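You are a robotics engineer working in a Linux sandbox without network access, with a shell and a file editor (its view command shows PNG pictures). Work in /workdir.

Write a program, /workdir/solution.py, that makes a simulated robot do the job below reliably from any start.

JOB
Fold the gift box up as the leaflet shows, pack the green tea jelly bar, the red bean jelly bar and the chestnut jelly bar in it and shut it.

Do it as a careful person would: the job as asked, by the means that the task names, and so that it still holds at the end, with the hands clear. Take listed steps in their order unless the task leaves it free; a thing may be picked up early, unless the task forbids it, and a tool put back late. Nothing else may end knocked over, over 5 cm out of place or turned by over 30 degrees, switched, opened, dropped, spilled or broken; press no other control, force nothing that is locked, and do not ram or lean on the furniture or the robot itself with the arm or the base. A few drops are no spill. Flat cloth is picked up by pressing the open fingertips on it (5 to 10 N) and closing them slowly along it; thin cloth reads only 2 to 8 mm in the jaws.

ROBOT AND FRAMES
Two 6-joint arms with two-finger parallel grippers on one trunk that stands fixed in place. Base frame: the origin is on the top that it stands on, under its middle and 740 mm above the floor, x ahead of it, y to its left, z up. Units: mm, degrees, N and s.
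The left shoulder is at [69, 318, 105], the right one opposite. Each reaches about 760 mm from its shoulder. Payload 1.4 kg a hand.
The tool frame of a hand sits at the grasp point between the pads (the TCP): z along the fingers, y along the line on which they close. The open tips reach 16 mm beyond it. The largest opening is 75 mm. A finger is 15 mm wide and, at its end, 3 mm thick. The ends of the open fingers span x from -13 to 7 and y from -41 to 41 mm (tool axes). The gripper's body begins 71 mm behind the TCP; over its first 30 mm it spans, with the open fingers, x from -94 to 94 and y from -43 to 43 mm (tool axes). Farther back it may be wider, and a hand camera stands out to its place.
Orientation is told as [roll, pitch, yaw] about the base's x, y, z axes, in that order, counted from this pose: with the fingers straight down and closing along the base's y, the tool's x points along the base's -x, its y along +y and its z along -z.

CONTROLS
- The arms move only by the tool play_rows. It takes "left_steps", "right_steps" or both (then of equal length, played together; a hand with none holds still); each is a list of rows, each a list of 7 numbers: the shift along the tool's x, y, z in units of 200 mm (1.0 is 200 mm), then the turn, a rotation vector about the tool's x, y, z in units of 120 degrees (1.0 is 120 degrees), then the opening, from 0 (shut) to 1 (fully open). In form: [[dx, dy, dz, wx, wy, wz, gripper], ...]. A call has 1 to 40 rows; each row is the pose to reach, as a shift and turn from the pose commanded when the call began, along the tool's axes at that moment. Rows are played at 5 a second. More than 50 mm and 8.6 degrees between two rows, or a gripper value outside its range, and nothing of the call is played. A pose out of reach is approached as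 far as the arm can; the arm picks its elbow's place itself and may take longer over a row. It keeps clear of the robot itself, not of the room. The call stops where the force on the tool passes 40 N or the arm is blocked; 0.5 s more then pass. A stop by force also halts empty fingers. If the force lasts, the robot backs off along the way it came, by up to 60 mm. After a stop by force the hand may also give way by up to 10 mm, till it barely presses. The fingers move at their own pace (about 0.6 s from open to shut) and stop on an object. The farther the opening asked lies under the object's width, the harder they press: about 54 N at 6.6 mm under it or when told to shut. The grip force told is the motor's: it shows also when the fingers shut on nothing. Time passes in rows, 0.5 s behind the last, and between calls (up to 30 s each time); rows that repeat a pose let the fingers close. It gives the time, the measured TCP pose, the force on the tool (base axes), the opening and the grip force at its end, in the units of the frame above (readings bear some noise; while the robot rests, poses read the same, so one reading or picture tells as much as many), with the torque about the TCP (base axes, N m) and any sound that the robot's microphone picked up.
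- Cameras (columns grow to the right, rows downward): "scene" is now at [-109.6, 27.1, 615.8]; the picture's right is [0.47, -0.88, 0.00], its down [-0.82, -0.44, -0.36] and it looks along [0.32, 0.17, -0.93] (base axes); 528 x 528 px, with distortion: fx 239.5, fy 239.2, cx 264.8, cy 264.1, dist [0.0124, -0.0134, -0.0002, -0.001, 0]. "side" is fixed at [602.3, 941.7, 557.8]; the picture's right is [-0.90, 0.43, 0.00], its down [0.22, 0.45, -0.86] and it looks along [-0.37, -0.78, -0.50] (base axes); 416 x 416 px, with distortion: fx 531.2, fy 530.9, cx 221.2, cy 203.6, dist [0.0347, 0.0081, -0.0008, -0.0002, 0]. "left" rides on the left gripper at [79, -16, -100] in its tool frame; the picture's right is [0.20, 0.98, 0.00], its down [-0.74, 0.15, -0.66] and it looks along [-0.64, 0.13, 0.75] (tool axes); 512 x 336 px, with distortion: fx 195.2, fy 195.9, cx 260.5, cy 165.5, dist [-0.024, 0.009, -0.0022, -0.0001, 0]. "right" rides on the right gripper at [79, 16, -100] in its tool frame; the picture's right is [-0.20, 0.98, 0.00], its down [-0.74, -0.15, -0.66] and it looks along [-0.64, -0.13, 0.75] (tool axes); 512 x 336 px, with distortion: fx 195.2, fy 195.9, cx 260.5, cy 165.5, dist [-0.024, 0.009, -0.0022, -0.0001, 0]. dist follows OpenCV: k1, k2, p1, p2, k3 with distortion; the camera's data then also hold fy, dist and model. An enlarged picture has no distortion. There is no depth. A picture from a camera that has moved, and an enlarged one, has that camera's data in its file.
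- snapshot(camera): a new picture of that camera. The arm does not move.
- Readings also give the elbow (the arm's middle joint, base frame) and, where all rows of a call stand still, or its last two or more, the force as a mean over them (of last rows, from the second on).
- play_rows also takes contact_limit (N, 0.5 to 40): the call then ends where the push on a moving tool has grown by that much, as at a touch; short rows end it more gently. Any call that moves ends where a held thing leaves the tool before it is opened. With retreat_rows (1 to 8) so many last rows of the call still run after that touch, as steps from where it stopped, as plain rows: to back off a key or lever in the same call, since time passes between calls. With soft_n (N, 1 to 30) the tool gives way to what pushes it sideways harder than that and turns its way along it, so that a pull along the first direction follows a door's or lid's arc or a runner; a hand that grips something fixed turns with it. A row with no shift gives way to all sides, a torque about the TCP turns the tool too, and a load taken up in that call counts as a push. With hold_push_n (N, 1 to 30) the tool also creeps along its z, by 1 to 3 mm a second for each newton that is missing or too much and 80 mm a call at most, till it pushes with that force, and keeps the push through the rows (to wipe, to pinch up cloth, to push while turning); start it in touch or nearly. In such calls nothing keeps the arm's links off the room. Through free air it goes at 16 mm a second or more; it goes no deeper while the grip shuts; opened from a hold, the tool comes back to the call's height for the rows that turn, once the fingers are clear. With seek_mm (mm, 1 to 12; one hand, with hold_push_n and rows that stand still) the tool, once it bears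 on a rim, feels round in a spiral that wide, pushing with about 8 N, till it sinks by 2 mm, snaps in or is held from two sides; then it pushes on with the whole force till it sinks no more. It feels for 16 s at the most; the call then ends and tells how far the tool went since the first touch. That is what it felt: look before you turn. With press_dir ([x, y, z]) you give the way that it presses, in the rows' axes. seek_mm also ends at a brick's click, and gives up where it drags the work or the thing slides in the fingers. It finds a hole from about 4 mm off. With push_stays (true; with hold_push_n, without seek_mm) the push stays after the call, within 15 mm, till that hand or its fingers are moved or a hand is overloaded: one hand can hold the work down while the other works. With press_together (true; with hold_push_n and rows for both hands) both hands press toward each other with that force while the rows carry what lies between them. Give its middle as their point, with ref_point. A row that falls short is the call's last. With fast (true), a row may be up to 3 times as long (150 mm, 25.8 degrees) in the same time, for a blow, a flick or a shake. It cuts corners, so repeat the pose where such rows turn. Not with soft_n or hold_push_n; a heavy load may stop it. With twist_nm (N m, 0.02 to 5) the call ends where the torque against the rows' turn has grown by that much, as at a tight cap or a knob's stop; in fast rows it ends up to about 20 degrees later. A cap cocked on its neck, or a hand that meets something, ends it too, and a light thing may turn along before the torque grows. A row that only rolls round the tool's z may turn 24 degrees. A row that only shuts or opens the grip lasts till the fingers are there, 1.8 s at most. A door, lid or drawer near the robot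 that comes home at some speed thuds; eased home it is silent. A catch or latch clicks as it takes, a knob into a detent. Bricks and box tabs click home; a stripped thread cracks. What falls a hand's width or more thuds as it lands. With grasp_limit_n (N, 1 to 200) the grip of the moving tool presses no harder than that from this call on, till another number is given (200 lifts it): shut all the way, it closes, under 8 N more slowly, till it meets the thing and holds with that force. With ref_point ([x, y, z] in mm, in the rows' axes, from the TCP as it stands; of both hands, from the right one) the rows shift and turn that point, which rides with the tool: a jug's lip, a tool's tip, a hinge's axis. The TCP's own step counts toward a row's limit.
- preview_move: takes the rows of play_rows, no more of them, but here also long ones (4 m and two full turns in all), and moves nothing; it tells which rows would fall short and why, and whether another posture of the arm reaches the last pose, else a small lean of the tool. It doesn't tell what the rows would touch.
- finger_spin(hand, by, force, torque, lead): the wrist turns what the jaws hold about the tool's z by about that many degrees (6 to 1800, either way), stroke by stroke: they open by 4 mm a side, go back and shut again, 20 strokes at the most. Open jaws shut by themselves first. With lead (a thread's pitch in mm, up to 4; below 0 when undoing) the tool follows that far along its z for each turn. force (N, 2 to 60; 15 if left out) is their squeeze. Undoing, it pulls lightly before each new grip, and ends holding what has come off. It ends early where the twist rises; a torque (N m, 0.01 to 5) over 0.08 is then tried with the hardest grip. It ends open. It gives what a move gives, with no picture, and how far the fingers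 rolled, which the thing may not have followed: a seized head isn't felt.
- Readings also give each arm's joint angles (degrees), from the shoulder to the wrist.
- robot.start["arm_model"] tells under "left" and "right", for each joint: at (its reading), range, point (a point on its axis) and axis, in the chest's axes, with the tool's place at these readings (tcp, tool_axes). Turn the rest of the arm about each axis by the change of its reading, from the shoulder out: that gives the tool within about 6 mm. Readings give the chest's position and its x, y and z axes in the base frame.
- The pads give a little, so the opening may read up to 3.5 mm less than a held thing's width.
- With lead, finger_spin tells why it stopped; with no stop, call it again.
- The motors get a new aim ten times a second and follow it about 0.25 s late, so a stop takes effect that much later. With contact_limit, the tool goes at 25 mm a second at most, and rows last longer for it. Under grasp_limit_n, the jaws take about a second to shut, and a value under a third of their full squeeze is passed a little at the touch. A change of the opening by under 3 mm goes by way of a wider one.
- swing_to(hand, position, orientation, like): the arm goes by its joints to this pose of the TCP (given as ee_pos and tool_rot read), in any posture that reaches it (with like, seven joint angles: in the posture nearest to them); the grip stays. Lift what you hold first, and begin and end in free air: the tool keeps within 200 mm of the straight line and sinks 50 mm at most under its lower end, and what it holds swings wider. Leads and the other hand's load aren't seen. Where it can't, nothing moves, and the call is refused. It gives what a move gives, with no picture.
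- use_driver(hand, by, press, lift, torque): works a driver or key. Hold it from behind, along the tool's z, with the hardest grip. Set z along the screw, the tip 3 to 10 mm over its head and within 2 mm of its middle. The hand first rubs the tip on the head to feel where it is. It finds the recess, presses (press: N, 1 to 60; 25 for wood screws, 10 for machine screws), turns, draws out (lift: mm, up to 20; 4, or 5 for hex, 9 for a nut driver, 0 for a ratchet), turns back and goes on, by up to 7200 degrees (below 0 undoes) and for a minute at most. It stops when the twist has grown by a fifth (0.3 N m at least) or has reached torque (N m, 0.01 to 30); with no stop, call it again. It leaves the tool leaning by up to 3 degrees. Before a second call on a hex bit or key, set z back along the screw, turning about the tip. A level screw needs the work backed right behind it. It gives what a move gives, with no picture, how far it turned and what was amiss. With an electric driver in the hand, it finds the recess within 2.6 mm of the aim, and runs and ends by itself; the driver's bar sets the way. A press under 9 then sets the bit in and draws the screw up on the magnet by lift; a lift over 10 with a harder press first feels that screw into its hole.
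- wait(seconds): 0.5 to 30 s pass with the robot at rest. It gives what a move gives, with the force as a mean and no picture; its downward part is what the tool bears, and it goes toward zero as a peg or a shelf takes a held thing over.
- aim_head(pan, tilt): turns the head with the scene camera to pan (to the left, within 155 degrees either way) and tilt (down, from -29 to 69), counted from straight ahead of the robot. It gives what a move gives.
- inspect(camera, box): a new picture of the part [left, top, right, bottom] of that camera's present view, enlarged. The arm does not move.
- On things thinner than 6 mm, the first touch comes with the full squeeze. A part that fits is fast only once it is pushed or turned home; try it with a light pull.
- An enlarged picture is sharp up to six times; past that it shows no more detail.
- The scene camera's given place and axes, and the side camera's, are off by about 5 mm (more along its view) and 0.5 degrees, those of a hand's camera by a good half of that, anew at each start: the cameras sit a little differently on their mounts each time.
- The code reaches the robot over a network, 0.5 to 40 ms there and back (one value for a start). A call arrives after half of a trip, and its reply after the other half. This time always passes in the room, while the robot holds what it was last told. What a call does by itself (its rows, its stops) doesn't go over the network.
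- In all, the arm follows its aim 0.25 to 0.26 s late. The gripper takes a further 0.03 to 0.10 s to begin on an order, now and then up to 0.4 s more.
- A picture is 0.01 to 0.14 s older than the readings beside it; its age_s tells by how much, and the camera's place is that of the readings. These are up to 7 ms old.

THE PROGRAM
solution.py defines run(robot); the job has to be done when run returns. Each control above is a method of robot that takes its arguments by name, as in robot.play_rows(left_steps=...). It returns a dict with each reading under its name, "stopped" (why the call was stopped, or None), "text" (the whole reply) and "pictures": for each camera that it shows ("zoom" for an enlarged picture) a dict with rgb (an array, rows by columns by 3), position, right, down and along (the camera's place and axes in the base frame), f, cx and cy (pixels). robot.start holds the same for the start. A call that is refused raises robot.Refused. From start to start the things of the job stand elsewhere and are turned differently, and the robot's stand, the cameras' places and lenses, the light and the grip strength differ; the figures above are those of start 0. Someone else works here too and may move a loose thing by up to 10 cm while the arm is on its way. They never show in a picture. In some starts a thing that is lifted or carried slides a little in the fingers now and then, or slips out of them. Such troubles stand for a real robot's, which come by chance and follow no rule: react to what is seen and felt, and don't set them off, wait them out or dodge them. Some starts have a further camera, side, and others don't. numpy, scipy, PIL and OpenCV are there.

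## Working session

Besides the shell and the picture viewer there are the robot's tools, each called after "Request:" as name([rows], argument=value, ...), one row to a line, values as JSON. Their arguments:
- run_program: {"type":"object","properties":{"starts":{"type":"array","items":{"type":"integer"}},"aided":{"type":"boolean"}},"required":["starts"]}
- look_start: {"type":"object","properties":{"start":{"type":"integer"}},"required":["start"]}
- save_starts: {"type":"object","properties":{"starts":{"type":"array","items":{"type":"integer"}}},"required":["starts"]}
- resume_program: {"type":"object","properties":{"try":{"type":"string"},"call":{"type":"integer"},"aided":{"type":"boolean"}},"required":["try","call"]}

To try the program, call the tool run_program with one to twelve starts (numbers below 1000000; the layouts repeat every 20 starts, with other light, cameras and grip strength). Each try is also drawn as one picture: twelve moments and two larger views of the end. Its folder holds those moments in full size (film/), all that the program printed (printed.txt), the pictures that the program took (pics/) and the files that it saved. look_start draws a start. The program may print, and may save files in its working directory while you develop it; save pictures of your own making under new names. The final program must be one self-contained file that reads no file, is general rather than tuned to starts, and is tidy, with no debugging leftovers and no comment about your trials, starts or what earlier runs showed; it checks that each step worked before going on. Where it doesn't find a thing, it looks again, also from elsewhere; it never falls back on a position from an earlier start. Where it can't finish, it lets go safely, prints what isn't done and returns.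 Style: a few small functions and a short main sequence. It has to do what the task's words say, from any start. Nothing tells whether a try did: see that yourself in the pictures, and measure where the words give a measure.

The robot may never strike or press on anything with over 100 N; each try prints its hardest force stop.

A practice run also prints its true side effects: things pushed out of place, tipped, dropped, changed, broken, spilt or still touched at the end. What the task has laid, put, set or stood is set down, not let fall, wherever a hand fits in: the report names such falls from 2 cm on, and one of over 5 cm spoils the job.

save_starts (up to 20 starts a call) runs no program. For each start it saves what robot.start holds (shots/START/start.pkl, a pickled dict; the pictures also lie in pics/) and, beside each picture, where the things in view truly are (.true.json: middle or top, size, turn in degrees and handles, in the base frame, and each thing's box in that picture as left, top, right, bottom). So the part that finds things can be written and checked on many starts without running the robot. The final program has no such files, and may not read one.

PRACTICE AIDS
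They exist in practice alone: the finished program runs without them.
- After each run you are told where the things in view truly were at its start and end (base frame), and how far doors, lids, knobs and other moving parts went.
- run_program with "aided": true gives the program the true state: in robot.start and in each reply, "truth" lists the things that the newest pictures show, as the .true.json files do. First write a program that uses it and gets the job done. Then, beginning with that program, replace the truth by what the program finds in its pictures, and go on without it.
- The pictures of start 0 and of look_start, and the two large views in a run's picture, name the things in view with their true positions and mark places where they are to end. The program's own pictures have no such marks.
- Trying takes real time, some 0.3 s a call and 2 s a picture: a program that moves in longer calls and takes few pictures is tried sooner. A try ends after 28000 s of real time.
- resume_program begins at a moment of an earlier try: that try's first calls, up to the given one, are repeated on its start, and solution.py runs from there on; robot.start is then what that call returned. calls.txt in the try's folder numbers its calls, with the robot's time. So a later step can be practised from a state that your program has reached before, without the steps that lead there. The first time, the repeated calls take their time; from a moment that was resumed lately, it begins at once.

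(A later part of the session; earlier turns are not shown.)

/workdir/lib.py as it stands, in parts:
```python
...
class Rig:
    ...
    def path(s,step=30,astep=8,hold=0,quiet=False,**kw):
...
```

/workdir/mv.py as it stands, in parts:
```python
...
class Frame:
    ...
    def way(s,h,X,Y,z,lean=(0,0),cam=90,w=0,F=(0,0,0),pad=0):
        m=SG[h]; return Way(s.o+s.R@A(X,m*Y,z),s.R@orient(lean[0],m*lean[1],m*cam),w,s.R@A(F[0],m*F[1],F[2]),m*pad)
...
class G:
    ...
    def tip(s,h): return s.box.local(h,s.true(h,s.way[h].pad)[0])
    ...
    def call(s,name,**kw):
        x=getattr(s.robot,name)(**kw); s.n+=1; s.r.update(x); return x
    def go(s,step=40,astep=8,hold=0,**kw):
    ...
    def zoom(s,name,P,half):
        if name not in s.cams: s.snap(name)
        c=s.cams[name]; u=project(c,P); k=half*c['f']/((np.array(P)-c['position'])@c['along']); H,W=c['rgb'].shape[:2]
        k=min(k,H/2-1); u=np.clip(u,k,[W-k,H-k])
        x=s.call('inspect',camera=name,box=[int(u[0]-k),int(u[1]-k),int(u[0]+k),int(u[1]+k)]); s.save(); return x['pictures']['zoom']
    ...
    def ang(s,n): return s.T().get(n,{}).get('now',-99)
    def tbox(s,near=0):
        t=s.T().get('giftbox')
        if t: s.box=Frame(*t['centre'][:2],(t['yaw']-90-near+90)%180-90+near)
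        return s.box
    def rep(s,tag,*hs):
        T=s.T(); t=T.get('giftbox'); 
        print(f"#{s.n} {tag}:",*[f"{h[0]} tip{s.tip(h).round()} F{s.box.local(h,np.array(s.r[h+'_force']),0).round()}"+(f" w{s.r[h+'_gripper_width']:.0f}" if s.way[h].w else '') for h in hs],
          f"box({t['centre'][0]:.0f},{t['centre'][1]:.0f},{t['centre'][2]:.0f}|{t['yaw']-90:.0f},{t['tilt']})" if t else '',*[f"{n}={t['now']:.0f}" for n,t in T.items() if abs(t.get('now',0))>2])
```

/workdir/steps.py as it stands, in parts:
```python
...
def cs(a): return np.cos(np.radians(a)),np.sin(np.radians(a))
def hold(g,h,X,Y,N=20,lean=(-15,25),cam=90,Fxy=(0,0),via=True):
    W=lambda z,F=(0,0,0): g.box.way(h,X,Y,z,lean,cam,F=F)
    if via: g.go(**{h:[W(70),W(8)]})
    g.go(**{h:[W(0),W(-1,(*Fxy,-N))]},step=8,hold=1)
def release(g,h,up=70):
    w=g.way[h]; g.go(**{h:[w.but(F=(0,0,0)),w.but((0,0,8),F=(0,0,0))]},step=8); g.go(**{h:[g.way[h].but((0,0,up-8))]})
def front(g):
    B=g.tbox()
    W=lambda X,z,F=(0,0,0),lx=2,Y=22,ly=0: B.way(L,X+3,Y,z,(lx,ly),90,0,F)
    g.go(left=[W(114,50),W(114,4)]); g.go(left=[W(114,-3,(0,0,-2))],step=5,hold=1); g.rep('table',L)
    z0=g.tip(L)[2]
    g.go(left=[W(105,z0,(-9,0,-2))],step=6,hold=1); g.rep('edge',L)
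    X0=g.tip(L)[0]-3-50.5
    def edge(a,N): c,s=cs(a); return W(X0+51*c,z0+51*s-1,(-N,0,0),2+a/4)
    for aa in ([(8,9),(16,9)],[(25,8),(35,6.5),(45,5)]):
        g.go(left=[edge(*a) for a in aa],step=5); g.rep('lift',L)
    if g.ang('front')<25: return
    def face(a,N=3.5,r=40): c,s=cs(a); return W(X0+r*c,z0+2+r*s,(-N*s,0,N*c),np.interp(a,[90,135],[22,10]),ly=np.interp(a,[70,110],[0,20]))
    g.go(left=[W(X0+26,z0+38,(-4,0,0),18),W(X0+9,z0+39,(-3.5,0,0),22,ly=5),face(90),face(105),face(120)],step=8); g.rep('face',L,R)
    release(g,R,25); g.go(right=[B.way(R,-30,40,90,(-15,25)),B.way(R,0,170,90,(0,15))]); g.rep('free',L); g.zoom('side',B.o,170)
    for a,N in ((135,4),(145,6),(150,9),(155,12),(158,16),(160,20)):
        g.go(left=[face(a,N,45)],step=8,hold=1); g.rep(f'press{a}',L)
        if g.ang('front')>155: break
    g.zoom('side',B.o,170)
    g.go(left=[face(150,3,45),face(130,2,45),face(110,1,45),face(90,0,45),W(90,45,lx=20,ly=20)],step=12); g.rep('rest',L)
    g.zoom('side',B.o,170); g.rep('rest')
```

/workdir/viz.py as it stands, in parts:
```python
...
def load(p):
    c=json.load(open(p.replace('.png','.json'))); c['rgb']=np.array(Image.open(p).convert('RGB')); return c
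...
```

Request:
resume_program(try="021_start0", call=10, aided=true)

```text
start 0: the program ran to its end; ended at 168 s after 95 calls; force stops 1, the hardest at 40 N; side effects: gift is still touched; picture: runs/025_start0/film.png
truly, at the start (base frame, mm): gift box middle [205.0, 98.0, 1.0], turned 85.0 degrees; green tea jelly bar middle [217.0, 413.0, 13.0], turned 3.0 degrees; gift box inside top [201.0, 98.0, 2.0], turned 85.0 degrees; red bean jelly bar middle [217.0, 485.0, 13.0], turned -4.0 degrees; chestnut jelly bar middle [217.0, 557.0, 13.0], turned 2.0 degrees; sweets tray middle [217.0, 485.0, 6.0], turned 0.0 degrees; gift box left front ear middle [275.0, -26.0, 1.0], turned to -0.0 degrees (shut 90.0, open 0.0); gift box left inner wall middle [190.0, -80.0, 1.0], turned to 0.0 degrees (shut 90.0, open 0.0); gift box left wall top middle [192.0, -52.0, 1.0], turned to 0.0 degrees (shut 90.0, open 0.0); gift box left outer wall middle [195.0, -24.0, 1.0], turned to -0.0 degrees (shut 90.0, open 0.0); gift box right inner wall middle [221.0, 275.0, 1.0], turned to 0.0 degrees (shut 90.0, open 0.0); gift box right wall top middle [218.0, 248.0, 1.0], turned to 0.0 degrees (shut 90.0, open 0.0); gift box left back ear middle [115.0, -13.0, 1.0], turned to 0.0 degrees (shut 90.0, open 0.0); gift box front wall middle [287.0, 91.0, 1.0], turned to 0.0 degrees (shut 90.0, open 0.0); gift box right outer wall middle [216.0, 219.0, 1.0], turned to 0.0 degrees (shut 90.0, open 0.0); gift box right back ear middle [135.0, 222.0, 1.0], turned to 0.0 degrees (shut 90.0, open 0.0)
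truly, at the end (base frame, mm): gift box middle [106.0, 41.0, 1.0], turned 96.0 degrees; green tea jelly bar middle [217.0, 413.0, 13.0], turned 3.0 degrees; gift box inside top [102.0, 40.0, 2.0], turned 96.0 degrees; red bean jelly bar middle [217.0, 485.0, 13.0], turned -4.0 degrees; chestnut jelly bar middle [217.0, 557.0, 13.0], turned 2.0 degrees; gift box front wall middle [179.0, 48.0, 20.0], turned to 49.2 degrees (shut 90.0, open 0.0); gift box left front ear middle [190.0, -69.0, 20.0], turned to 0.5 degrees (shut 90.0, open 0.0); gift box left outer wall middle [119.0, -81.0, 1.0], turned to 0.0 degrees (shut 90.0, open 0.0); gift box back wall middle [25.0, 32.0, 1.0], turned to -0.0 degrees (shut 90.0, open 0.0); gift box left wall top middle [122.0, -109.0, 1.0], turned to 0.0 degrees (shut 90.0, open 0.0); gift box right front ear middle [165.0, 165.0, 20.0], turned to 0.3 degrees (shut 90.0, open 0.0); gift box right outer wall middle [94.0, 162.0, 1.0], turned to 0.0 degrees (shut 90.0, open 0.0); gift box left back ear middle [39.0, -85.0, 1.0], turned to 0.3 degrees (shut 90.0, open 0.0); gift box left inner wall middle [125.0, -137.0, 1.0], turned to -0.0 degrees (shut 90.0, open 0.0); gift box right wall top middle [91.0, 190.0, 1.0], turned to 0.0 degrees (shut 90.0, open 0.0); gift box right back ear middle [14.0, 149.0, 1.0], turned to 0.3 degrees (shut 90.0, open 0.0)
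truly, parts that move: gift box left front ear turns from 90 (shut) to 0 (open) degrees: -0 at the start, -0 to 0.8 on the way, 0.5 at the end; gift box left inner wall turns from 90 (shut) to 0 (open) degrees: 0 at the start, -0.1 to 0 on the way, -0 at the end; gift box left wall top turns from 90 (shut) to 0 (open) degrees: 0 at the start, 0 to 0.1 on the way, 0 at the end; gift box left outer wall turns from 90 (shut) to 0 (open) degrees: -0 at the start, -0 to 0.6 on the way, 0 at the end; gift box right inner wall turns from 90 (shut) to 0 (open) degrees: 0 at the start, 0 to 0 on the way, 0 at the end; gift box right wall top turns from 90 (shut) to 0 (open) degrees: 0 at the start, -0.2 to 0 on the way, 0 at the end; gift box left back ear turns from 90 (shut) to 0 (open) degrees: 0 at the start, 0 to 0.3 on the way, 0.3 at the end; gift box front wall turns from 90 (shut) to 0 (open) degrees: 0 at the start, 0 to 97.1 on the way, 49.2 at the end
a0=15.5: 30.5/16.3/F4,2 33.5/18.4/F2,-0 36.3/20.8/F3,1
shut 10>10 N10 a0=24.9: 93.2/20.8/F7,1 94.3/20.9/F4,-1 97.1/23.5/F4,-1
pad 3>3 N6 a0=32.8: 45.9/12.9/F9,-1 46.1/13.2/F8,-1 46.8/14.1/F10,-3
pad 3>3 N10 a0=59.4: 57.6/12.3/F19,1 57.2/13.3/F18,-2 54.3/14.0/F18,-3
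pad 3>15 N6 a0=46.0: 68.4/12.7/F1,-2 70.2/15.0/F2,-2 74.2/19.6/F2,0
!! ['left hand out of reach, approached as far as the arm can: row 1 (row 1: the arm would meet the other arm; short by 4.0 mm and 0.0 degrees)'] None
pad 3>15 N10 a0=60.0: 64.7/3.4/F10,-8 64.9/3.6/F12,-7 65.0/15.7/F11,-8
!! ['left hand out of reach, approached as far as the arm can: row 4 (row 4: the arm would meet the other arm; short by 10.0 mm and 0.0 degrees)'] None
!! ['left hand out of reach, approached as far as the arm can: row 1 (row 1: the arm would meet the other arm; short by 6.0 mm and 3.0 degrees)'] None
!! ['left hand out of reach, approached as far as the arm can: row 1 (row 1: the arm would meet the other arm; short by 7.0 mm and 3.0 degrees)'] None
edge -3>-3 N6 a0=45.6: 45.6/13.4/F3,-0 45.6/13.3/F3,0 45.6/13.3/F2,-0
!! ['left hand out of reach, approached as far as the arm can: row 1 (row 1: the arm would meet the other arm; short by 4.0 mm and 0.0 degrees)'] None
!! ['left hand out of reach, approached as far as the arm can: row 1 (row 1: the arm would meet the other arm; short by 15.0 mm and 1.0 degrees)'] None
edge -3>-3 N10 a0=45.6: 45.6/18.5/F24,5 45.6/20.0/F22,3 45.6/19.9/F22,3
!! ['left hand out of reach, approached as far as the arm can: row 7 (row 7: the arm would meet the other arm; short by 5.0 mm and 1.0 degrees)'] None
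!! ['left hand out of reach, approached as far as the arm can: row 2 (row 2: the arm would meet the other arm; short by 6.0 mm and 0.0 degrees)'] None
!! ['left hand out of reach, approached as far as the arm can: row 1 (row 1: the arm would meet the other arm; short by 4.0 mm and 0.0 degrees)'] None
edge -3>8 N6 a0=45.6: 45.6/2.6/F14,0 45.6/2.7/F14,-1 45.6/2.7/F13,-2
!! ['left hand out of reach, approached as far as the arm can: row 4 (row 4: the arm would meet the other arm; short by 7.0 mm and 1.0 degrees)'] None
!! ['left hand out of reach, approached as far as the arm can: row 1 (row 1: the arm would meet the other arm; short by 4.0 mm and 1.0 degrees)'] None
!! ['left hand out of reach, approached as far as the arm can: row 1 (row 1: the arm would meet the other arm; short by 4.0 mm and 1.0 degrees)'] None
edge -3>8 N10 a0=45.0: 49.4/14.5/F4,0 49.3/14.5/F3,-0 49.3/14.5/F4,-1
```

```bash
cd /workdir; head -9 runs/025_start0/printed.txt
```

```text
shut -6>-6 N6 a0=0.1: 6.3/5.8/F4,-1 10.0/9.5/F6,-1 14.5/13.3/F6,-2
shut -6>-6 N10 a0=-0.0: 6.5/6.6/F10,-0 11.7/11.1/F10,0 16.5/15.4/F11,-0
shut 2>2 N6 a0=0.7: 8.3/7.5/F6,-0 10.4/9.4/F6,-1 15.3/13.8/F6,-1
shut 2>2 N10 a0=1.3: 9.9/8.3/F11,-0 14.1/12.1/F10,-1 17.7/15.8/F11,-0
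shut 2>16 N6 a0=1.7: 12.8/10.0/F3,-0 14.9/12.8/F6,-1 16.0/13.9/F5,-2
IK! left [310.4  32.6   6.4] [ 49.4  42.9  72.   90.1  75.1 -47.9] 0
IK! left [310.4  32.6   6.4] [ 49.4  42.9  72.   90.1  75.1 -47.9] 0
!! ['left hand out of reach, approached as far as the arm can: row 2 (row 2: joint 4 at its end (1 is at the shoulder); short by 4.0 mm and 1.0 degrees)'] None
IK! left [309.3  32.7  10.4] [ 49.5  42.5  71.7  90.8  75.1 -47.8] 0
```

```bash
cd /workdir
python3 - <<'E'
s=open('steps.py').read()
i=s.index('def front')
s=s[:i]+'''def front(g,h=R):
    B=g.tbox(); o=OTHER[h]
    W=lambda X,z,F=(0,0,0),lx=0,Y=22,ly=0: B.way(h,X+3,Y,z,(lx,ly),90,0,F)
    g.go(**{h:[W(114,50),W(114,4)]}); g.go(**{h:[W(114,-3,(0,0,-3))]},step=5,hold=1); g.rep('table',h)
    g.go(**{h:[W(107.5,g.tip(h)[2],(-3,0,-3)),W(103,g.tip(h)[2],(-12,0,-2))]},step=8,hold=1); g.rep('edge',h)
    X0,_,z0=g.tip(h)-A(3+51,0,0)
    def edge(a,N=12): c,s=cs(a); return W(X0+51*c,z0+51*s,(-N*c-2*s,0,-N*s+2*c),0,ly=a/5)
    g.go(**{h:[edge(a) for a in (8,16,24,32,40,50)]},step=8); g.rep('lift',h)
    g.go(**{h:[edge(40,5),W(X0+66,z0+22,ly=10),W(X0+66,z0+8,lx=15,ly=20)]},step=15); g.rep('set',h)
    if g.ang('front')<12: return
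    def face(a,N=3.5,r=39):
        c,s=cs(a); lx=np.interp(a,[90,135],[20,10])
        if a<90: return W(X0+51*c,z0+min(51*s-10,39),(-N,0,1),lx,ly=22)
        return W(X0+r*c,z0+2+r*s,(-N*s,0,N*c),lx,ly=22)
    g.go(**{h:[face(a) for a in (22,35,50,65,80,90,105,120)]},step=10); g.rep('face',h,o)
    release(g,o,25); g.go(**{o:[B.way(o,-30,40,90,(-15,25)),B.way(o,0,170,90,(0,15))]}); g.rep('free',h); g.zoom('side',B.o,170)
    for a,N in ((135,4),(145,6),(150,9),(155,12),(158,16),(160,20)):
        g.go(**{h:[face(a,N,45)]},step=8,hold=1); g.rep(f'press{a}',h)
        if g.ang('front')>155: break
    g.zoom('side',B.o,170)
    g.go(**{h:[face(150,3,45),face(130,2,45),face(110,1,45),face(90,0,45),W(90,45,lx=20,ly=20)]},step=12); g.rep('rest',h)
    g.zoom('side',B.o,170); g.rep('rest')
'''
open('steps.py','w').write(s)
E
cat > solution.py <<'E'
import sys; sys.path.insert(0,'/workdir')
from steps import *
def run(robot):
    g=G(robot,at=('021',8)); g.call('inspect',camera='scene',box=[200,120,300,220]); B=g.tbox()
    g.go(left=[B.way(L,0,80,80,(0,20))],right=[B.way(R,100,120,80)]); hold(g,L,-30,0,28,Fxy=(4,0)); g.rep('hold',L)
    front(g)
E
sed -n 6,10p runs/021_start0/calls.txt; ls runs/021_start0/*.pkl
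```

```text
6 10.9 s play_rows
7 11.6 s play_rows
8 14.0 s play_rows
9 15.9 s play_rows
10 18.0 s play_rows
runs/021_start0/st10.pkl
runs/021_start0/st11.pkl
runs/021_start0/st12.pkl
runs/021_start0/st13.pkl
runs/021_start0/st14.pkl
runs/021_start0/st15.pkl
runs/021_start0/st2.pkl
runs/021_start0/st3.pkl
runs/021_start0/st4.pkl
runs/021_start0/st5.pkl
runs/021_start0/st6.pkl
runs/021_start0/st7.pkl
runs/021_start0/st8.pkl
runs/021_start0/st9.pkl
```

Request:
resume_program(try="021_start0", call=8, aided=true)

```text
start 0: the program ran to its end; ended at 29 s after 9 calls; force stops 0; side effects: gift is still touched; picture: runs/026_start0/film.png
truly, at the start (base frame, mm): gift box middle [205.0, 98.0, 1.0], turned 85.0 degrees; green tea jelly bar middle [217.0, 413.0, 13.0], turned 3.0 degrees; gift box inside top [201.0, 98.0, 2.0], turned 85.0 degrees; red bean jelly bar middle [217.0, 485.0, 13.0], turned -4.0 degrees; chestnut jelly bar middle [217.0, 557.0, 13.0], turned 2.0 degrees; sweets tray middle [217.0, 485.0, 6.0], turned 0.0 degrees; gift box left front ear middle [275.0, -26.0, 1.0], turned to -0.0 degrees (shut 90.0, open 0.0); gift box left inner wall middle [190.0, -80.0, 1.0], turned to 0.0 degrees (shut 90.0, open 0.0); gift box left wall top middle [192.0, -52.0, 1.0], turned to 0.0 degrees (shut 90.0, open 0.0); gift box left outer wall middle [195.0, -24.0, 1.0], turned to -0.0 degrees (shut 90.0, open 0.0); gift box right inner wall middle [221.0, 275.0, 1.0], turned to 0.0 degrees (shut 90.0, open 0.0); gift box right wall top middle [218.0, 248.0, 1.0], turned to 0.0 degrees (shut 90.0, open 0.0); gift box left back ear middle [115.0, -13.0, 1.0], turned to 0.0 degrees (shut 90.0, open 0.0); gift box front wall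 middle [287.0, 91.0, 1.0], turned to 0.0 degrees (shut 90.0, open 0.0); gift box right outer wall middle [216.0, 219.0, 1.0], turned to 0.0 degrees (shut 90.0, open 0.0); gift box right back ear middle [135.0, 222.0, 1.0], turned to 0.0 degrees (shut 90.0, open 0.0)
truly, at the end (base frame, mm): gift box middle [206.0, 21.0, 1.0], turned 82.0 degrees; green tea jelly bar middle [217.0, 413.0, 13.0], turned 3.0 degrees; gift box inside top [202.0, 22.0, 2.0], turned 82.0 degrees; red bean jelly bar middle [217.0, 485.0, 13.0], turned -4.0 degrees; chestnut jelly bar middle [217.0, 557.0, 13.0], turned 2.0 degrees; gift box front wall middle [286.0, 10.0, 5.0], turned to 9.6 degrees (shut 90.0, open 0.0); gift box back wall middle [124.0, 33.0, 1.0], turned to 0.1 degrees (shut 90.0, open 0.0); gift box left front ear middle [268.0, -107.0, 5.0], turned to 0.0 degrees (shut 90.0, open 0.0); gift box right outer wall middle [223.0, 142.0, 1.0], turned to 0.1 degrees (shut 90.0, open 0.0); gift box right back ear middle [143.0, 150.0, 1.0], turned to 0.2 degrees (shut 90.0, open 0.0); gift box lid middle [44.0, 45.0, 1.0], turned to -0.1 degrees (shut 90.0, open 0.0); gift box left outer wall middle [188.0, -99.0, 1.0], turned to 0.0 degrees (shut 90.0, open 0.0); gift box left back ear middle [109.0, -84.0, 1.0], turned to 0.0 degrees (shut 90.0, open 0.0); gift box right wall top middle [227.0, 170.0, 1.0], turned to 0.0 degrees (shut 90.0, open 0.0); gift box right front ear middle [302.0, 127.0, 5.0], turned to 0.0 degrees (shut 90.0, open 0.0); gift box right lid wing middle [58.0, 151.0, 1.0], turned to 0.1 degrees (shut 90.0, open 0.0)
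truly, parts that move: gift box left front ear turns from 90 (shut) to 0 (open) degrees: -0 at the start, -0 to -0 on the way, 0 at the end; gift box left inner wall turns from 90 (shut) to 0 (open) degrees: 0 at the start, 0 to 0 on the way, -0 at the end; gift box left wall top turns from 90 (shut) to 0 (open) degrees: 0 at the start, 0 to 0 on the way, -0 at the end; gift box left outer wall turns from 90 (shut) to 0 (open) degrees: -0 at the start, -0 to -0 on the way, 0 at the end; gift box right inner wall turns from 90 (shut) to 0 (open) degrees: 0 at the start, 0 to 0 on the way, 0 at the end; gift box right wall top turns from 90 (shut) to 0 (open) degrees: 0 at the start, 0 to 0 on the way, 0 at the end; gift box left back ear turns from 90 (shut) to 0 (open) degrees: 0 at the start, 0 to 0 on the way, 0 at the end; gift box front wall turns from 90 (shut) to 0 (open) degrees: 0 at the start, 0 to 31.4 on the way, 9.6 at the end
#12 hold: l tip[-35.   8.  -5.] F[-5. -1. 27.] box(206,22,1|-8,0)
#14 table: r tip[116.  23.  -7.] F[-2.  2.  0.] box(206,22,1|-8,0)
#15 edge: r tip[102.  21.  -6.] F[12. -1.  2.] box(206,22,1|-8,0)
#16 lift: r tip[95. 20. 23.] F[12. -1.  3.] box(206,21,1|-8,0) front=31
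#17 set: r tip[117.  22.   3.] F[-0. -1. -0.] box(206,21,1|-8,0) front=10
```

```bash
cd /workdir; python3 - <<'E'
s=open('steps.py').read()
s=s.replace("(-N*c-2*s,0,-N*s+2*c)","(-N*c-4*s,0,-N*s+4*c)").replace("<12: return","<7: return")
s=s.replace("g.go(**{h:[W(114,50),W(114,4)]}); g.go(**{h:[W(114,-3,(0,0,-3))]},step=5,hold=1); g.rep('table',h)","g.go(**{h:[W(114,50),W(114,8)]}); g.go(**{h:[W(114,-20)]},step=3,contact_limit=5); g.rep('table',h)")
s=s.replace("for a in (22,35,","for a in (18,25,35,")
open('steps.py','w').write(s)
E
cat > solution.py <<'E'
import sys; sys.path.insert(0,'/workdir')
from steps import *
def run(robot):
    g=G(robot,at=('026',12)); g.call('inspect',camera='scene',box=[200,120,300,220]); front(g)
E
```

```text
(no output)
```

Request:
resume_program(try="026_start0", call=12, aided=true)

```text
start 0: the program ran to its end; ended at 30 s after 6 calls; force stops 0; side effects: gift is still touched; picture: runs/027_start0/film.png
truly, at the start (base frame, mm): gift box middle [205.0, 98.0, 1.0], turned 85.0 degrees; green tea jelly bar middle [217.0, 413.0, 13.0], turned 3.0 degrees; gift box inside top [201.0, 98.0, 2.0], turned 85.0 degrees; red bean jelly bar middle [217.0, 485.0, 13.0], turned -4.0 degrees; chestnut jelly bar middle [217.0, 557.0, 13.0], turned 2.0 degrees; sweets tray middle [217.0, 485.0, 6.0], turned 0.0 degrees; gift box left front ear middle [275.0, -26.0, 1.0], turned to -0.0 degrees (shut 90.0, open 0.0); gift box left inner wall middle [190.0, -80.0, 1.0], turned to 0.0 degrees (shut 90.0, open 0.0); gift box left wall top middle [192.0, -52.0, 1.0], turned to 0.0 degrees (shut 90.0, open 0.0); gift box left outer wall middle [195.0, -24.0, 1.0], turned to -0.0 degrees (shut 90.0, open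 0.0); gift box right inner wall middle [221.0, 275.0, 1.0], turned to 0.0 degrees (shut 90.0, open 0.0); gift box right wall top middle [218.0, 248.0, 1.0], turned to 0.0 degrees (shut 90.0, open 0.0); gift box left back ear middle [115.0, -13.0, 1.0], turned to 0.0 degrees (shut 90.0, open 0.0); gift box front wall middle [287.0, 91.0, 1.0], turned to 0.0 degrees (shut 90.0, open 0.0); gift box right outer wall middle [216.0, 219.0, 1.0], turned to 0.0 degrees (shut 90.0, open 0.0); gift box right back ear middle [135.0, 222.0, 1.0], turned to 0.0 degrees (shut 90.0, open 0.0)
truly, at the end (base frame, mm): gift box middle [160.0, 25.0, 1.0], turned 74.0 degrees; green tea jelly bar middle [217.0, 413.0, 13.0], turned 3.0 degrees; gift box inside top [156.0, 26.0, 2.0], turned 74.0 degrees; red bean jelly bar middle [217.0, 485.0, 13.0], turned -4.0 degrees; chestnut jelly bar middle [217.0, 557.0, 13.0], turned 2.0 degrees; gift box front wall middle [239.0, 2.0, 1.0], turned to 0.0 degrees (shut 90.0, open 0.0); gift box back wall middle [81.0, 47.0, 1.0], turned to -0.0 degrees (shut 90.0, open 0.0); gift box right outer wall middle [194.0, 142.0, 1.0], turned to 0.2 degrees (shut 90.0, open 0.0); gift box right front ear middle [270.0, 116.0, 1.0], turned to 0.7 degrees (shut 90.0, open 0.0); gift box left outer wall middle [126.0, -92.0, 1.0], turned to 0.0 degrees (shut 90.0, open 0.0); gift box left front ear middle [205.0, -111.0, 1.0], turned to 0.1 degrees (shut 90.0, open 0.0); gift box right back ear middle [116.0, 160.0, 1.0], turned to 0.3 degrees (shut 90.0, open 0.0); gift box right wall top middle [202.0, 169.0, 1.0], turned to 0.0 degrees (shut 90.0, open 0.0); gift box left back ear middle [50.0, -66.0, 1.0], turned to 0.1 degrees (shut 90.0, open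 0.0); gift box left wall top middle [119.0, -120.0, 1.0], turned to -0.0 degrees (shut 90.0, open 0.0); gift box right inner wall middle [210.0, 196.0, 1.0], turned to 0.0 degrees (shut 90.0, open 0.0)
truly, parts that move: gift box left front ear turns from 90 (shut) to 0 (open) degrees: -0 at the start, -0 to 0.1 on the way, 0.1 at the end; gift box left inner wall turns from 90 (shut) to 0 (open) degrees: 0 at the start, 0 to 0 on the way, -0 at the end; gift box left wall top turns from 90 (shut) to 0 (open) degrees: 0 at the start, 0 to 0 on the way, -0 at the end; gift box left outer wall turns from 90 (shut) to 0 (open) degrees: -0 at the start, -0 to 0.2 on the way, 0 at the end; gift box right inner wall turns from 90 (shut) to 0 (open) degrees: 0 at the start, 0 to 0 on the way, 0 at the end; gift box right wall top turns from 90 (shut) to 0 (open) degrees: 0 at the start, 0 to 0 on the way, 0 at the end; gift box left back ear turns from 90 (shut) to 0 (open) degrees: 0 at the start, 0 to 0.1 on the way, 0.1 at the end; gift box front wall turns from 90 (shut) to 0 (open) degrees: 0 at the start, 0 to 0.1 on the way, 0 at the end
!! [] stopped in row 8 (right hand): the force on the tool changed by as much as was asked; the commanded pose now lies on the row's line, as far along as the tool got
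#15 table: r tip[118.  22.  -6.] F[-2.  1.  0.] box(206,20,1|-8,0)
#16 edge: r tip[83. 23. -6.] F[ 7. -0.  1.] box(187,23,1|-10,0)
#17 lift: r tip[-0. 48. 18.] F[ 1. -0.  0.] box(160,25,1|-16,0)
#18 set: r tip[98. 22.  3.] F[-0.  0.  0.] box(160,25,1|-16,0)
```

```bash
cd /workdir; python3 - <<'E'
s=open('steps.py').read()
s=s.replace("g.go(**{h:[W(114,50),W(114,8)]}); g.go(**{h:[W(114,-20)]},step=3,contact_limit=5); g.rep('table',h)","g.go(**{h:[W(114,50),W(114,4)]}); g.go(**{h:[W(114,-5,(0,0,-4))]},step=5,hold=1); g.rep('table',h)")
open('steps.py','w').write(s)
E
```

```text
(no output)
```

Request:
resume_program(try="026_start0", call=12, aided=true)

```text
start 0: the program ran to its end; ended at 48 s after 21 calls; force stops 0; side effects: none; picture: runs/028_start0/film.png
truly, at the start (base frame, mm): gift box middle [205.0, 98.0, 1.0], turned 85.0 degrees; green tea jelly bar middle [217.0, 413.0, 13.0], turned 3.0 degrees; gift box inside top [201.0, 98.0, 2.0], turned 85.0 degrees; red bean jelly bar middle [217.0, 485.0, 13.0], turned -4.0 degrees; chestnut jelly bar middle [217.0, 557.0, 13.0], turned 2.0 degrees; sweets tray middle [217.0, 485.0, 6.0], turned 0.0 degrees; gift box left front ear middle [275.0, -26.0, 1.0], turned to -0.0 degrees (shut 90.0, open 0.0); gift box left inner wall middle [190.0, -80.0, 1.0], turned to 0.0 degrees (shut 90.0, open 0.0); gift box left wall top middle [192.0, -52.0, 1.0], turned to 0.0 degrees (shut 90.0, open 0.0); gift box left outer wall middle [195.0, -24.0, 1.0], turned to -0.0 degrees (shut 90.0, open 0.0); gift box right inner wall middle [221.0, 275.0, 1.0], turned to 0.0 degrees (shut 90.0, open 0.0); gift box right wall top middle [218.0, 248.0, 1.0], turned to 0.0 degrees (shut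 90.0, open 0.0); gift box left back ear middle [115.0, -13.0, 1.0], turned to 0.0 degrees (shut 90.0, open 0.0); gift box front wall middle [287.0, 91.0, 1.0], turned to 0.0 degrees (shut 90.0, open 0.0); gift box right outer wall middle [216.0, 219.0, 1.0], turned to 0.0 degrees (shut 90.0, open 0.0); gift box right back ear middle [135.0, 222.0, 1.0], turned to 0.0 degrees (shut 90.0, open 0.0)
truly, at the end (base frame, mm): gift box middle [140.0, 18.0, 1.0], turned 80.0 degrees; green tea jelly bar middle [217.0, 413.0, 13.0], turned 3.0 degrees; gift box inside top [136.0, 19.0, 2.0], turned 80.0 degrees; red bean jelly bar middle [217.0, 485.0, 13.0], turned -4.0 degrees; chestnut jelly bar middle [217.0, 557.0, 13.0], turned 2.0 degrees; gift box front wall middle [201.0, 8.0, 26.0], turned to 75.1 degrees (shut 90.0, open 0.0); gift box right front ear middle [221.0, 124.0, 25.0], turned to -0.1 degrees (shut 90.0, open 0.0); gift box right inner wall middle [170.0, 194.0, 1.0], turned to 0.0 degrees (shut 90.0, open 0.0); gift box right wall top middle [166.0, 166.0, 1.0], turned to 0.0 degrees (shut 90.0, open 0.0); gift box right outer wall middle [161.0, 138.0, 1.0], turned to -0.0 degrees (shut 90.0, open 0.0); gift box left front ear middle [181.0, -108.0, 25.0], turned to 0.0 degrees (shut 90.0, open 0.0); gift box right back ear middle [81.0, 148.0, 1.0], turned to 0.2 degrees (shut 90.0, open 0.0); gift box left outer wall middle [119.0, -102.0, 1.0], turned to 0.0 degrees (shut 90.0, open 0.0); gift box left wall top middle [114.0, -130.0, 1.0], turned to 0.0 degrees (shut 90.0, open 0.0); gift box left inner wall middle [109.0, -157.0, 1.0], turned to 0.0 degrees (shut 90.0, open 0.0); gift box back wall middle [59.0, 33.0, 1.0], turned to 0.0 degrees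 (shut 90.0, open 0.0)
truly, parts that move: gift box left front ear turns from 90 (shut) to 0 (open) degrees: -0 at the start, -0 to -0 on the way, 0 at the end; gift box left inner wall turns from 90 (shut) to 0 (open) degrees: 0 at the start, 0 to 0 on the way, 0 at the end; gift box left wall top turns from 90 (shut) to 0 (open) degrees: 0 at the start, 0 to 0 on the way, 0 at the end; gift box left outer wall turns from 90 (shut) to 0 (open) degrees: -0 at the start, -0 to 0.1 on the way, 0 at the end; gift box right inner wall turns from 90 (shut) to 0 (open) degrees: 0 at the start, 0 to 0 on the way, 0 at the end; gift box right wall top turns from 90 (shut) to 0 (open) degrees: 0 at the start, 0 to 0 on the way, 0 at the end; gift box left back ear turns from 90 (shut) to 0 (open) degrees: 0 at the start, 0 to 0 on the way, 0 at the end; gift box front wall turns from 90 (shut) to 0 (open) degrees: 0 at the start, 0 to 136.1 on the way, 75.1 at the end
#15 table: r tip[116.  22.  -7.] F[ 1. -1.  4.] box(206,22,1|-8,0)
#16 edge: r tip[102.  20.  -6.] F[11.  2.  1.] box(206,22,1|-8,0)
#17 lift: r tip[25. 41. 19.] F[ 1. -1.  0.] box(206,21,1|-8,0) front=12
#18 set: r tip[117.  22.   2.] F[-0.  1. -0.] box(206,21,1|-8,0) front=12
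#19 face: r tip[28. 21. 27.] F[ 4. -2.  1.] l tip[-35.   8.  -5.] F[-5. -0. 28.] box(206,21,1|-8,0) front=136
#22 free: r tip[25. 24. 28.] F[ 0. -0.  2.] box(196,21,1|-8,0) front=128
#25 press135: r tip[13. 28. 23.] F[ 2. -1.  1.] box(170,23,1|-9,0) front=108
#26 press145: r tip[ 1. 34. 13.] F[ 1. -0.  1.] box(151,22,1|-9,0) front=91
#27 press150: r tip[-6. 42.  5.] F[ 1.  0. -0.] box(144,20,1|-10,0) front=92
#28 press155: r tip[-11.  47.  -1.] F[2. 1. 4.] box(139,18,1|-10,0) front=92
#29 press158: r tip[-13.  48.  -2.] F[4. 1. 8.] box(139,18,1|-10,0) front=92
#30 press160: r tip[-13.  49.  -2.] F[ 5.  0. 14.] box(139,18,1|-10,0) front=92
#32 rest: r tip[91. 22. 46.] F[-1.  2. -0.] box(140,18,1|-10,0) front=75
#33 rest: box(140,18,1|-10,0) front=75
```

```bash
cd /workdir; python3 - <<'E'
s=open('steps.py').read()
s=s.replace("(-N*c-4*s,0,-N*s+4*c)","(-N*c-3*s,0,-N*s+3*c)").replace("(8,16,24,32,40,50)","(8,16,24,32)").replace("edge(40,5),W(X0+66,z0+22,ly=10)","edge(24,3),W(X0+66,z0+16,ly=10)")
s=s.replace("""    release(g,o,25); g.go(**{o:[B.way(o,-30,40,90,(-15,25)),B.way(o,0,170,90,(0,15))]}); g.rep('free',h); g.zoom('side',B.o,170)
    for a,N in ((135,4),(145,6),(150,9),(155,12),(158,16),(160,20)):
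        g.go(**{h:[face(a,N,45)]},step=8,hold=1); g.rep(f'press{a}',h)""","""    g.zoom('side',B.o+A(40,0,0),150)
    for a,N in ((135,3),(142,4),(148,5),(153,7),(157,9),(160,12),(162,16),(164,20)):
        g.go(**{h:[face(a,N,44)]},step=8,hold=1); g.rep(f'press{a}',h)""").replace(">155: break",">152: break").replace("g.zoom('side',B.o,170)","g.zoom('side',B.o+A(40,0,0),150)")
s=s.replace("    g.zoom('side',B.o+A(40,0,0),150); g.rep('rest')","    release(g,o,25); g.go(**{o:[B.way(o,-30,40,90,(-15,25)),B.way(o,0,170,90,(0,15))]}); g.zoom('side',B.o+A(40,0,0),150); g.rep('rest')")
open('steps.py','w').write(s)
E
```

```text
(no output)
```

Request:
resume_program(try="026_start0", call=12, aided=true)

```text
start 0: the program ran to its end; ended at 28 s after 6 calls; force stops 0; side effects: gift is still touched; picture: runs/029_start0/film.png
truly, at the start (base frame, mm): gift box middle [205.0, 98.0, 1.0], turned 85.0 degrees; green tea jelly bar middle [217.0, 413.0, 13.0], turned 3.0 degrees; gift box inside top [201.0, 98.0, 2.0], turned 85.0 degrees; red bean jelly bar middle [217.0, 485.0, 13.0], turned -4.0 degrees; chestnut jelly bar middle [217.0, 557.0, 13.0], turned 2.0 degrees; sweets tray middle [217.0, 485.0, 6.0], turned 0.0 degrees; gift box left front ear middle [275.0, -26.0, 1.0], turned to -0.0 degrees (shut 90.0, open 0.0); gift box left inner wall middle [190.0, -80.0, 1.0], turned to 0.0 degrees (shut 90.0, open 0.0); gift box left wall top middle [192.0, -52.0, 1.0], turned to 0.0 degrees (shut 90.0, open 0.0); gift box left outer wall middle [195.0, -24.0, 1.0], turned to -0.0 degrees (shut 90.0, open 0.0); gift box right inner wall middle [221.0, 275.0, 1.0], turned to 0.0 degrees (shut 90.0, open 0.0); gift box right wall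 top middle [218.0, 248.0, 1.0], turned to 0.0 degrees (shut 90.0, open 0.0); gift box left back ear middle [115.0, -13.0, 1.0], turned to 0.0 degrees (shut 90.0, open 0.0); gift box front wall middle [287.0, 91.0, 1.0], turned to 0.0 degrees (shut 90.0, open 0.0); gift box right outer wall middle [216.0, 219.0, 1.0], turned to 0.0 degrees (shut 90.0, open 0.0); gift box right back ear middle [135.0, 222.0, 1.0], turned to 0.0 degrees (shut 90.0, open 0.0)
truly, at the end (base frame, mm): gift box middle [206.0, 21.0, 1.0], turned 82.0 degrees; green tea jelly bar middle [217.0, 413.0, 13.0], turned 3.0 degrees; gift box inside top [202.0, 22.0, 2.0], turned 82.0 degrees; red bean jelly bar middle [217.0, 485.0, 13.0], turned -4.0 degrees; chestnut jelly bar middle [217.0, 557.0, 13.0], turned 2.0 degrees; gift box front wall middle [286.0, 10.0, 3.0], turned to 4.9 degrees (shut 90.0, open 0.0); gift box back wall middle [124.0, 33.0, 1.0], turned to 0.1 degrees (shut 90.0, open 0.0); gift box left front ear middle [268.0, -107.0, 3.0], turned to 0.0 degrees (shut 90.0, open 0.0); gift box right outer wall middle [223.0, 142.0, 1.0], turned to 0.1 degrees (shut 90.0, open 0.0); gift box right back ear middle [143.0, 150.0, 1.0], turned to 0.2 degrees (shut 90.0, open 0.0); gift box lid middle [44.0, 45.0, 1.0], turned to -0.1 degrees (shut 90.0, open 0.0); gift box left outer wall middle [188.0, -99.0, 1.0], turned to 0.0 degrees (shut 90.0, open 0.0); gift box left back ear middle [109.0, -84.0, 1.0], turned to 0.0 degrees (shut 90.0, open 0.0); gift box right wall top middle [227.0, 170.0, 1.0], turned to 0.0 degrees (shut 90.0, open 0.0); gift box right front ear middle [302.0, 127.0, 3.0], turned to 0.0 degrees (shut 90.0, open 0.0); gift box right lid wing middle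 [58.0, 151.0, 1.0], turned to 0.1 degrees (shut 90.0, open 0.0)
truly, parts that move: gift box left front ear turns from 90 (shut) to 0 (open) degrees: -0 at the start, -0 to -0 on the way, 0 at the end; gift box left inner wall turns from 90 (shut) to 0 (open) degrees: 0 at the start, 0 to 0 on the way, -0 at the end; gift box left wall top turns from 90 (shut) to 0 (open) degrees: 0 at the start, 0 to 0 on the way, -0 at the end; gift box left outer wall turns from 90 (shut) to 0 (open) degrees: -0 at the start, -0 to -0 on the way, 0 at the end; gift box right inner wall turns from 90 (shut) to 0 (open) degrees: 0 at the start, 0 to 0 on the way, 0 at the end; gift box right wall top turns from 90 (shut) to 0 (open) degrees: 0 at the start, 0 to 0 on the way, 0 at the end; gift box left back ear turns from 90 (shut) to 0 (open) degrees: 0 at the start, 0 to 0 on the way, 0 at the end; gift box front wall turns from 90 (shut) to 0 (open) degrees: 0 at the start, 0 to 22.6 on the way, 4.9 at the end
#15 table: r tip[116.  22.  -7.] F[ 2. -1.  5.] box(206,22,1|-8,0)
#16 edge: r tip[102.  20.  -6.] F[12. -0.  3.] box(206,22,1|-8,0)
#17 lift: r tip[98. 20. 15.] F[13. -0.  2.] box(206,21,1|-8,0) front=23
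#18 set: r tip[116.  22.   2.] F[-1.  2. -0.] box(206,21,1|-8,0) front=5
```

```bash
cd /workdir; python3 - <<'E'
s=open('steps.py').read()
s=s.replace(",0,ly=a/5)",")").replace("g.rep('lift',h)\n","g.rep('lift',h)\n    got=np.degrees(np.arcsin((g.tip(h)[2]-z0)/51)); g.go(**{h:[edge(32+min(12,32-got))]},step=8); g.rep('lift',h)\n")
s=s.replace("W(X0+66,z0+16,ly=10),W(X0+66,z0+8,lx=15,ly=20)","W(X0+66,z0+16),W(X0+66,z0+2,lx=12,ly=8)")
s=s.replace("if a<90: return W(X0+51*c,z0+min(51*s-10,39),(-N,0,1),lx,ly=22)","if a<90: return W(X0+51*c,z0+min(51*s-7,39),(-np.interp(a,[20,60],[7,N]),0,np.interp(a,[20,60],[2,0])),np.interp(a,[10,50],[12,20]),ly=np.interp(a,[10,50],[8,22]))")
s=s.replace("for a in (18,25,35,","for a in (10,18,25,35,").replace("<7: return","<3: return")
open('steps.py','w').write(s)
E
```

```text
(no output)
```

Request:
resume_program(try="026_start0", call=12, aided=true)

```text
start 0: the program ran to its end; ended at 46 s after 24 calls; force stops 0; side effects: gift front is still touched; picture: runs/030_start0/film.png
truly, at the start (base frame, mm): gift box middle [205.0, 98.0, 1.0], turned 85.0 degrees; green tea jelly bar middle [217.0, 413.0, 13.0], turned 3.0 degrees; gift box inside top [201.0, 98.0, 2.0], turned 85.0 degrees; red bean jelly bar middle [217.0, 485.0, 13.0], turned -4.0 degrees; chestnut jelly bar middle [217.0, 557.0, 13.0], turned 2.0 degrees; sweets tray middle [217.0, 485.0, 6.0], turned 0.0 degrees; gift box left front ear middle [275.0, -26.0, 1.0], turned to -0.0 degrees (shut 90.0, open 0.0); gift box left inner wall middle [190.0, -80.0, 1.0], turned to 0.0 degrees (shut 90.0, open 0.0); gift box left wall top middle [192.0, -52.0, 1.0], turned to 0.0 degrees (shut 90.0, open 0.0); gift box left outer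 wall middle [195.0, -24.0, 1.0], turned to -0.0 degrees (shut 90.0, open 0.0); gift box right inner wall middle [221.0, 275.0, 1.0], turned to 0.0 degrees (shut 90.0, open 0.0); gift box right wall top middle [218.0, 248.0, 1.0], turned to 0.0 degrees (shut 90.0, open 0.0); gift box left back ear middle [115.0, -13.0, 1.0], turned to 0.0 degrees (shut 90.0, open 0.0); gift box front wall middle [287.0, 91.0, 1.0], turned to 0.0 degrees (shut 90.0, open 0.0); gift box right outer wall middle [216.0, 219.0, 1.0], turned to 0.0 degrees (shut 90.0, open 0.0); gift box right back ear middle [135.0, 222.0, 1.0], turned to 0.0 degrees (shut 90.0, open 0.0)
truly, at the end (base frame, mm): gift box middle [195.0, 21.0, 1.0], turned 84.0 degrees; green tea jelly bar middle [217.0, 413.0, 13.0], turned 3.0 degrees; gift box inside top [191.0, 22.0, 2.0], turned 84.0 degrees; red bean jelly bar middle [217.0, 485.0, 13.0], turned -4.0 degrees; chestnut jelly bar middle [217.0, 557.0, 13.0], turned 2.0 degrees; gift box front wall middle [228.0, 18.0, 12.0], turned to 155.4 degrees (shut 90.0, open 0.0); gift box left front ear middle [223.0, -95.0, 25.0], turned to -39.1 degrees (shut 90.0, open 0.0); gift box left outer wall middle [182.0, -100.0, 1.0], turned to 0.1 degrees (shut 90.0, open 0.0); gift box right inner wall middle [214.0, 198.0, 1.0], turned to 0.0 degrees (shut 90.0, open 0.0); gift box right front ear middle [247.0, 129.0, 25.0], turned to -39.1 degrees (shut 90.0, open 0.0); gift box right wall top middle [211.0, 171.0, 1.0], turned to 0.0 degrees (shut 90.0, open 0.0); gift box back wall middle [114.0, 30.0, 1.0], turned to -0.0 degrees (shut 90.0, open 0.0); gift box right outer wall middle [208.0, 142.0, 1.0], turned to 0.1 degrees (shut 90.0, open 0.0);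 gift box left wall top middle [179.0, -128.0, 1.0], turned to -0.0 degrees (shut 90.0, open 0.0); gift box left back ear middle [103.0, -88.0, 1.0], turned to 0.1 degrees (shut 90.0, open 0.0); gift box left inner wall middle [176.0, -156.0, 1.0], turned to -0.0 degrees (shut 90.0, open 0.0)
truly, parts that move: gift box left front ear turns from 90 (shut) to 0 (open) degrees: -0 at the start, -39.1 to -0 on the way, -39.1 at the end; gift box left inner wall turns from 90 (shut) to 0 (open) degrees: 0 at the start, 0 to 0 on the way, -0 at the end; gift box left wall top turns from 90 (shut) to 0 (open) degrees: 0 at the start, 0 to 0 on the way, -0 at the end; gift box left outer wall turns from 90 (shut) to 0 (open) degrees: -0 at the start, -0 to 0.1 on the way, 0.1 at the end; gift box right inner wall turns from 90 (shut) to 0 (open) degrees: 0 at the start, 0 to 0 on the way, 0 at the end; gift box right wall top turns from 90 (shut) to 0 (open) degrees: 0 at the start, 0 to 0 on the way, 0 at the end; gift box left back ear turns from 90 (shut) to 0 (open) degrees: 0 at the start, 0 to 0.1 on the way, 0.1 at the end; gift box front wall turns from 90 (shut) to 0 (open) degrees: 0 at the start, 0 to 155.4 on the way, 155.4 at the end
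#15 table: r tip[116.  22.  -7.] F[ 1. -1.  4.] box(206,22,1|-8,0)
#16 edge: r tip[103.  21.  -6.] F[13. -0.  3.] box(206,22,1|-8,0)
#17 lift: r tip[100.  20.  10.] F[13.  1.  1.] box(206,22,1|-8,0) front=18
#18 lift: r tip[97. 20. 18.] F[13.  0.  2.] box(206,22,1|-8,0) front=27
#19 set: r tip[116.  22.  -4.] F[-1.  1. -0.] box(206,21,1|-8,0) front=8
#20 face: r tip[29. 22. 28.] F[ 3. -2.  2.] l tip[-35.   8.  -5.] F[-4.  0. 28.] box(206,21,1|-8,0) front=135
#23 press135: r tip[27. 21. 27.] F[ 4. -1.  2.] box(206,21,1|-8,0) front=138
#24 press142: r tip[25. 21. 25.] F[ 5. -1.  3.] box(206,21,1|-8,0) front=141 Rfrontear=-7 Lfrontear=-7
#25 press148: r tip[23. 21. 22.] F[ 5. -1.  5.] box(206,21,1|-8,0) front=145 Rfrontear=-16 Lfrontear=-16
#26 press153: r tip[21. 21. 21.] F[4. 0. 6.] box(206,21,1|-8,0) front=148 Rfrontear=-23 Lfrontear=-23
!! ['right hand out of reach, approached as far as the arm can: row 1 (row 1: the arm would meet the other arm; short by 7.0 mm and 1.0 degrees)'] None
#27 press157: r tip[20. 21. 19.] F[ 5. -0.  8.] box(206,21,1|-8,0) front=151 Rfrontear=-28 Lfrontear=-28
!! ['right hand out of reach, approached as far as the arm can: row 1 (row 1: the arm would meet the other arm; short by 12.0 mm and 2.0 degrees)'] None
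#28 press160: r tip[20. 21. 19.] F[4. 0. 8.] box(206,21,1|-8,0) front=151 Rfrontear=-31 Lfrontear=-31
!! ['right hand out of reach, approached as far as the arm can: row 1 (row 1: the arm would meet the other arm; short by 13.0 mm and 3.0 degrees)'] None
#29 press162: r tip[20. 21. 19.] F[ 5. -0.  7.] box(206,21,1|-8,0) front=151 Rfrontear=-32 Lfrontear=-32
!! ['right hand out of reach, approached as far as the arm can: row 1 (row 1: the arm would meet the other arm; short by 13.0 mm and 3.0 degrees)'] None
#30 press164: r tip[20. 21. 19.] F[4. 0. 6.] box(206,21,1|-8,0) front=151 Rfrontear=-33 Lfrontear=-33
!! ['right hand out of reach, approached as far as the arm can: row 1 (row 1: the arm would meet the other arm; short by 10.0 mm and 2.0 degrees)'] None
#32 rest: r tip[20. 21. 19.] F[ 5. -0.  6.] box(206,21,1|-8,0) front=151 Rfrontear=-33 Lfrontear=-33
#36 rest: box(195,21,1|-6,0) front=155 Rfrontear=-39 Lfrontear=-39
```

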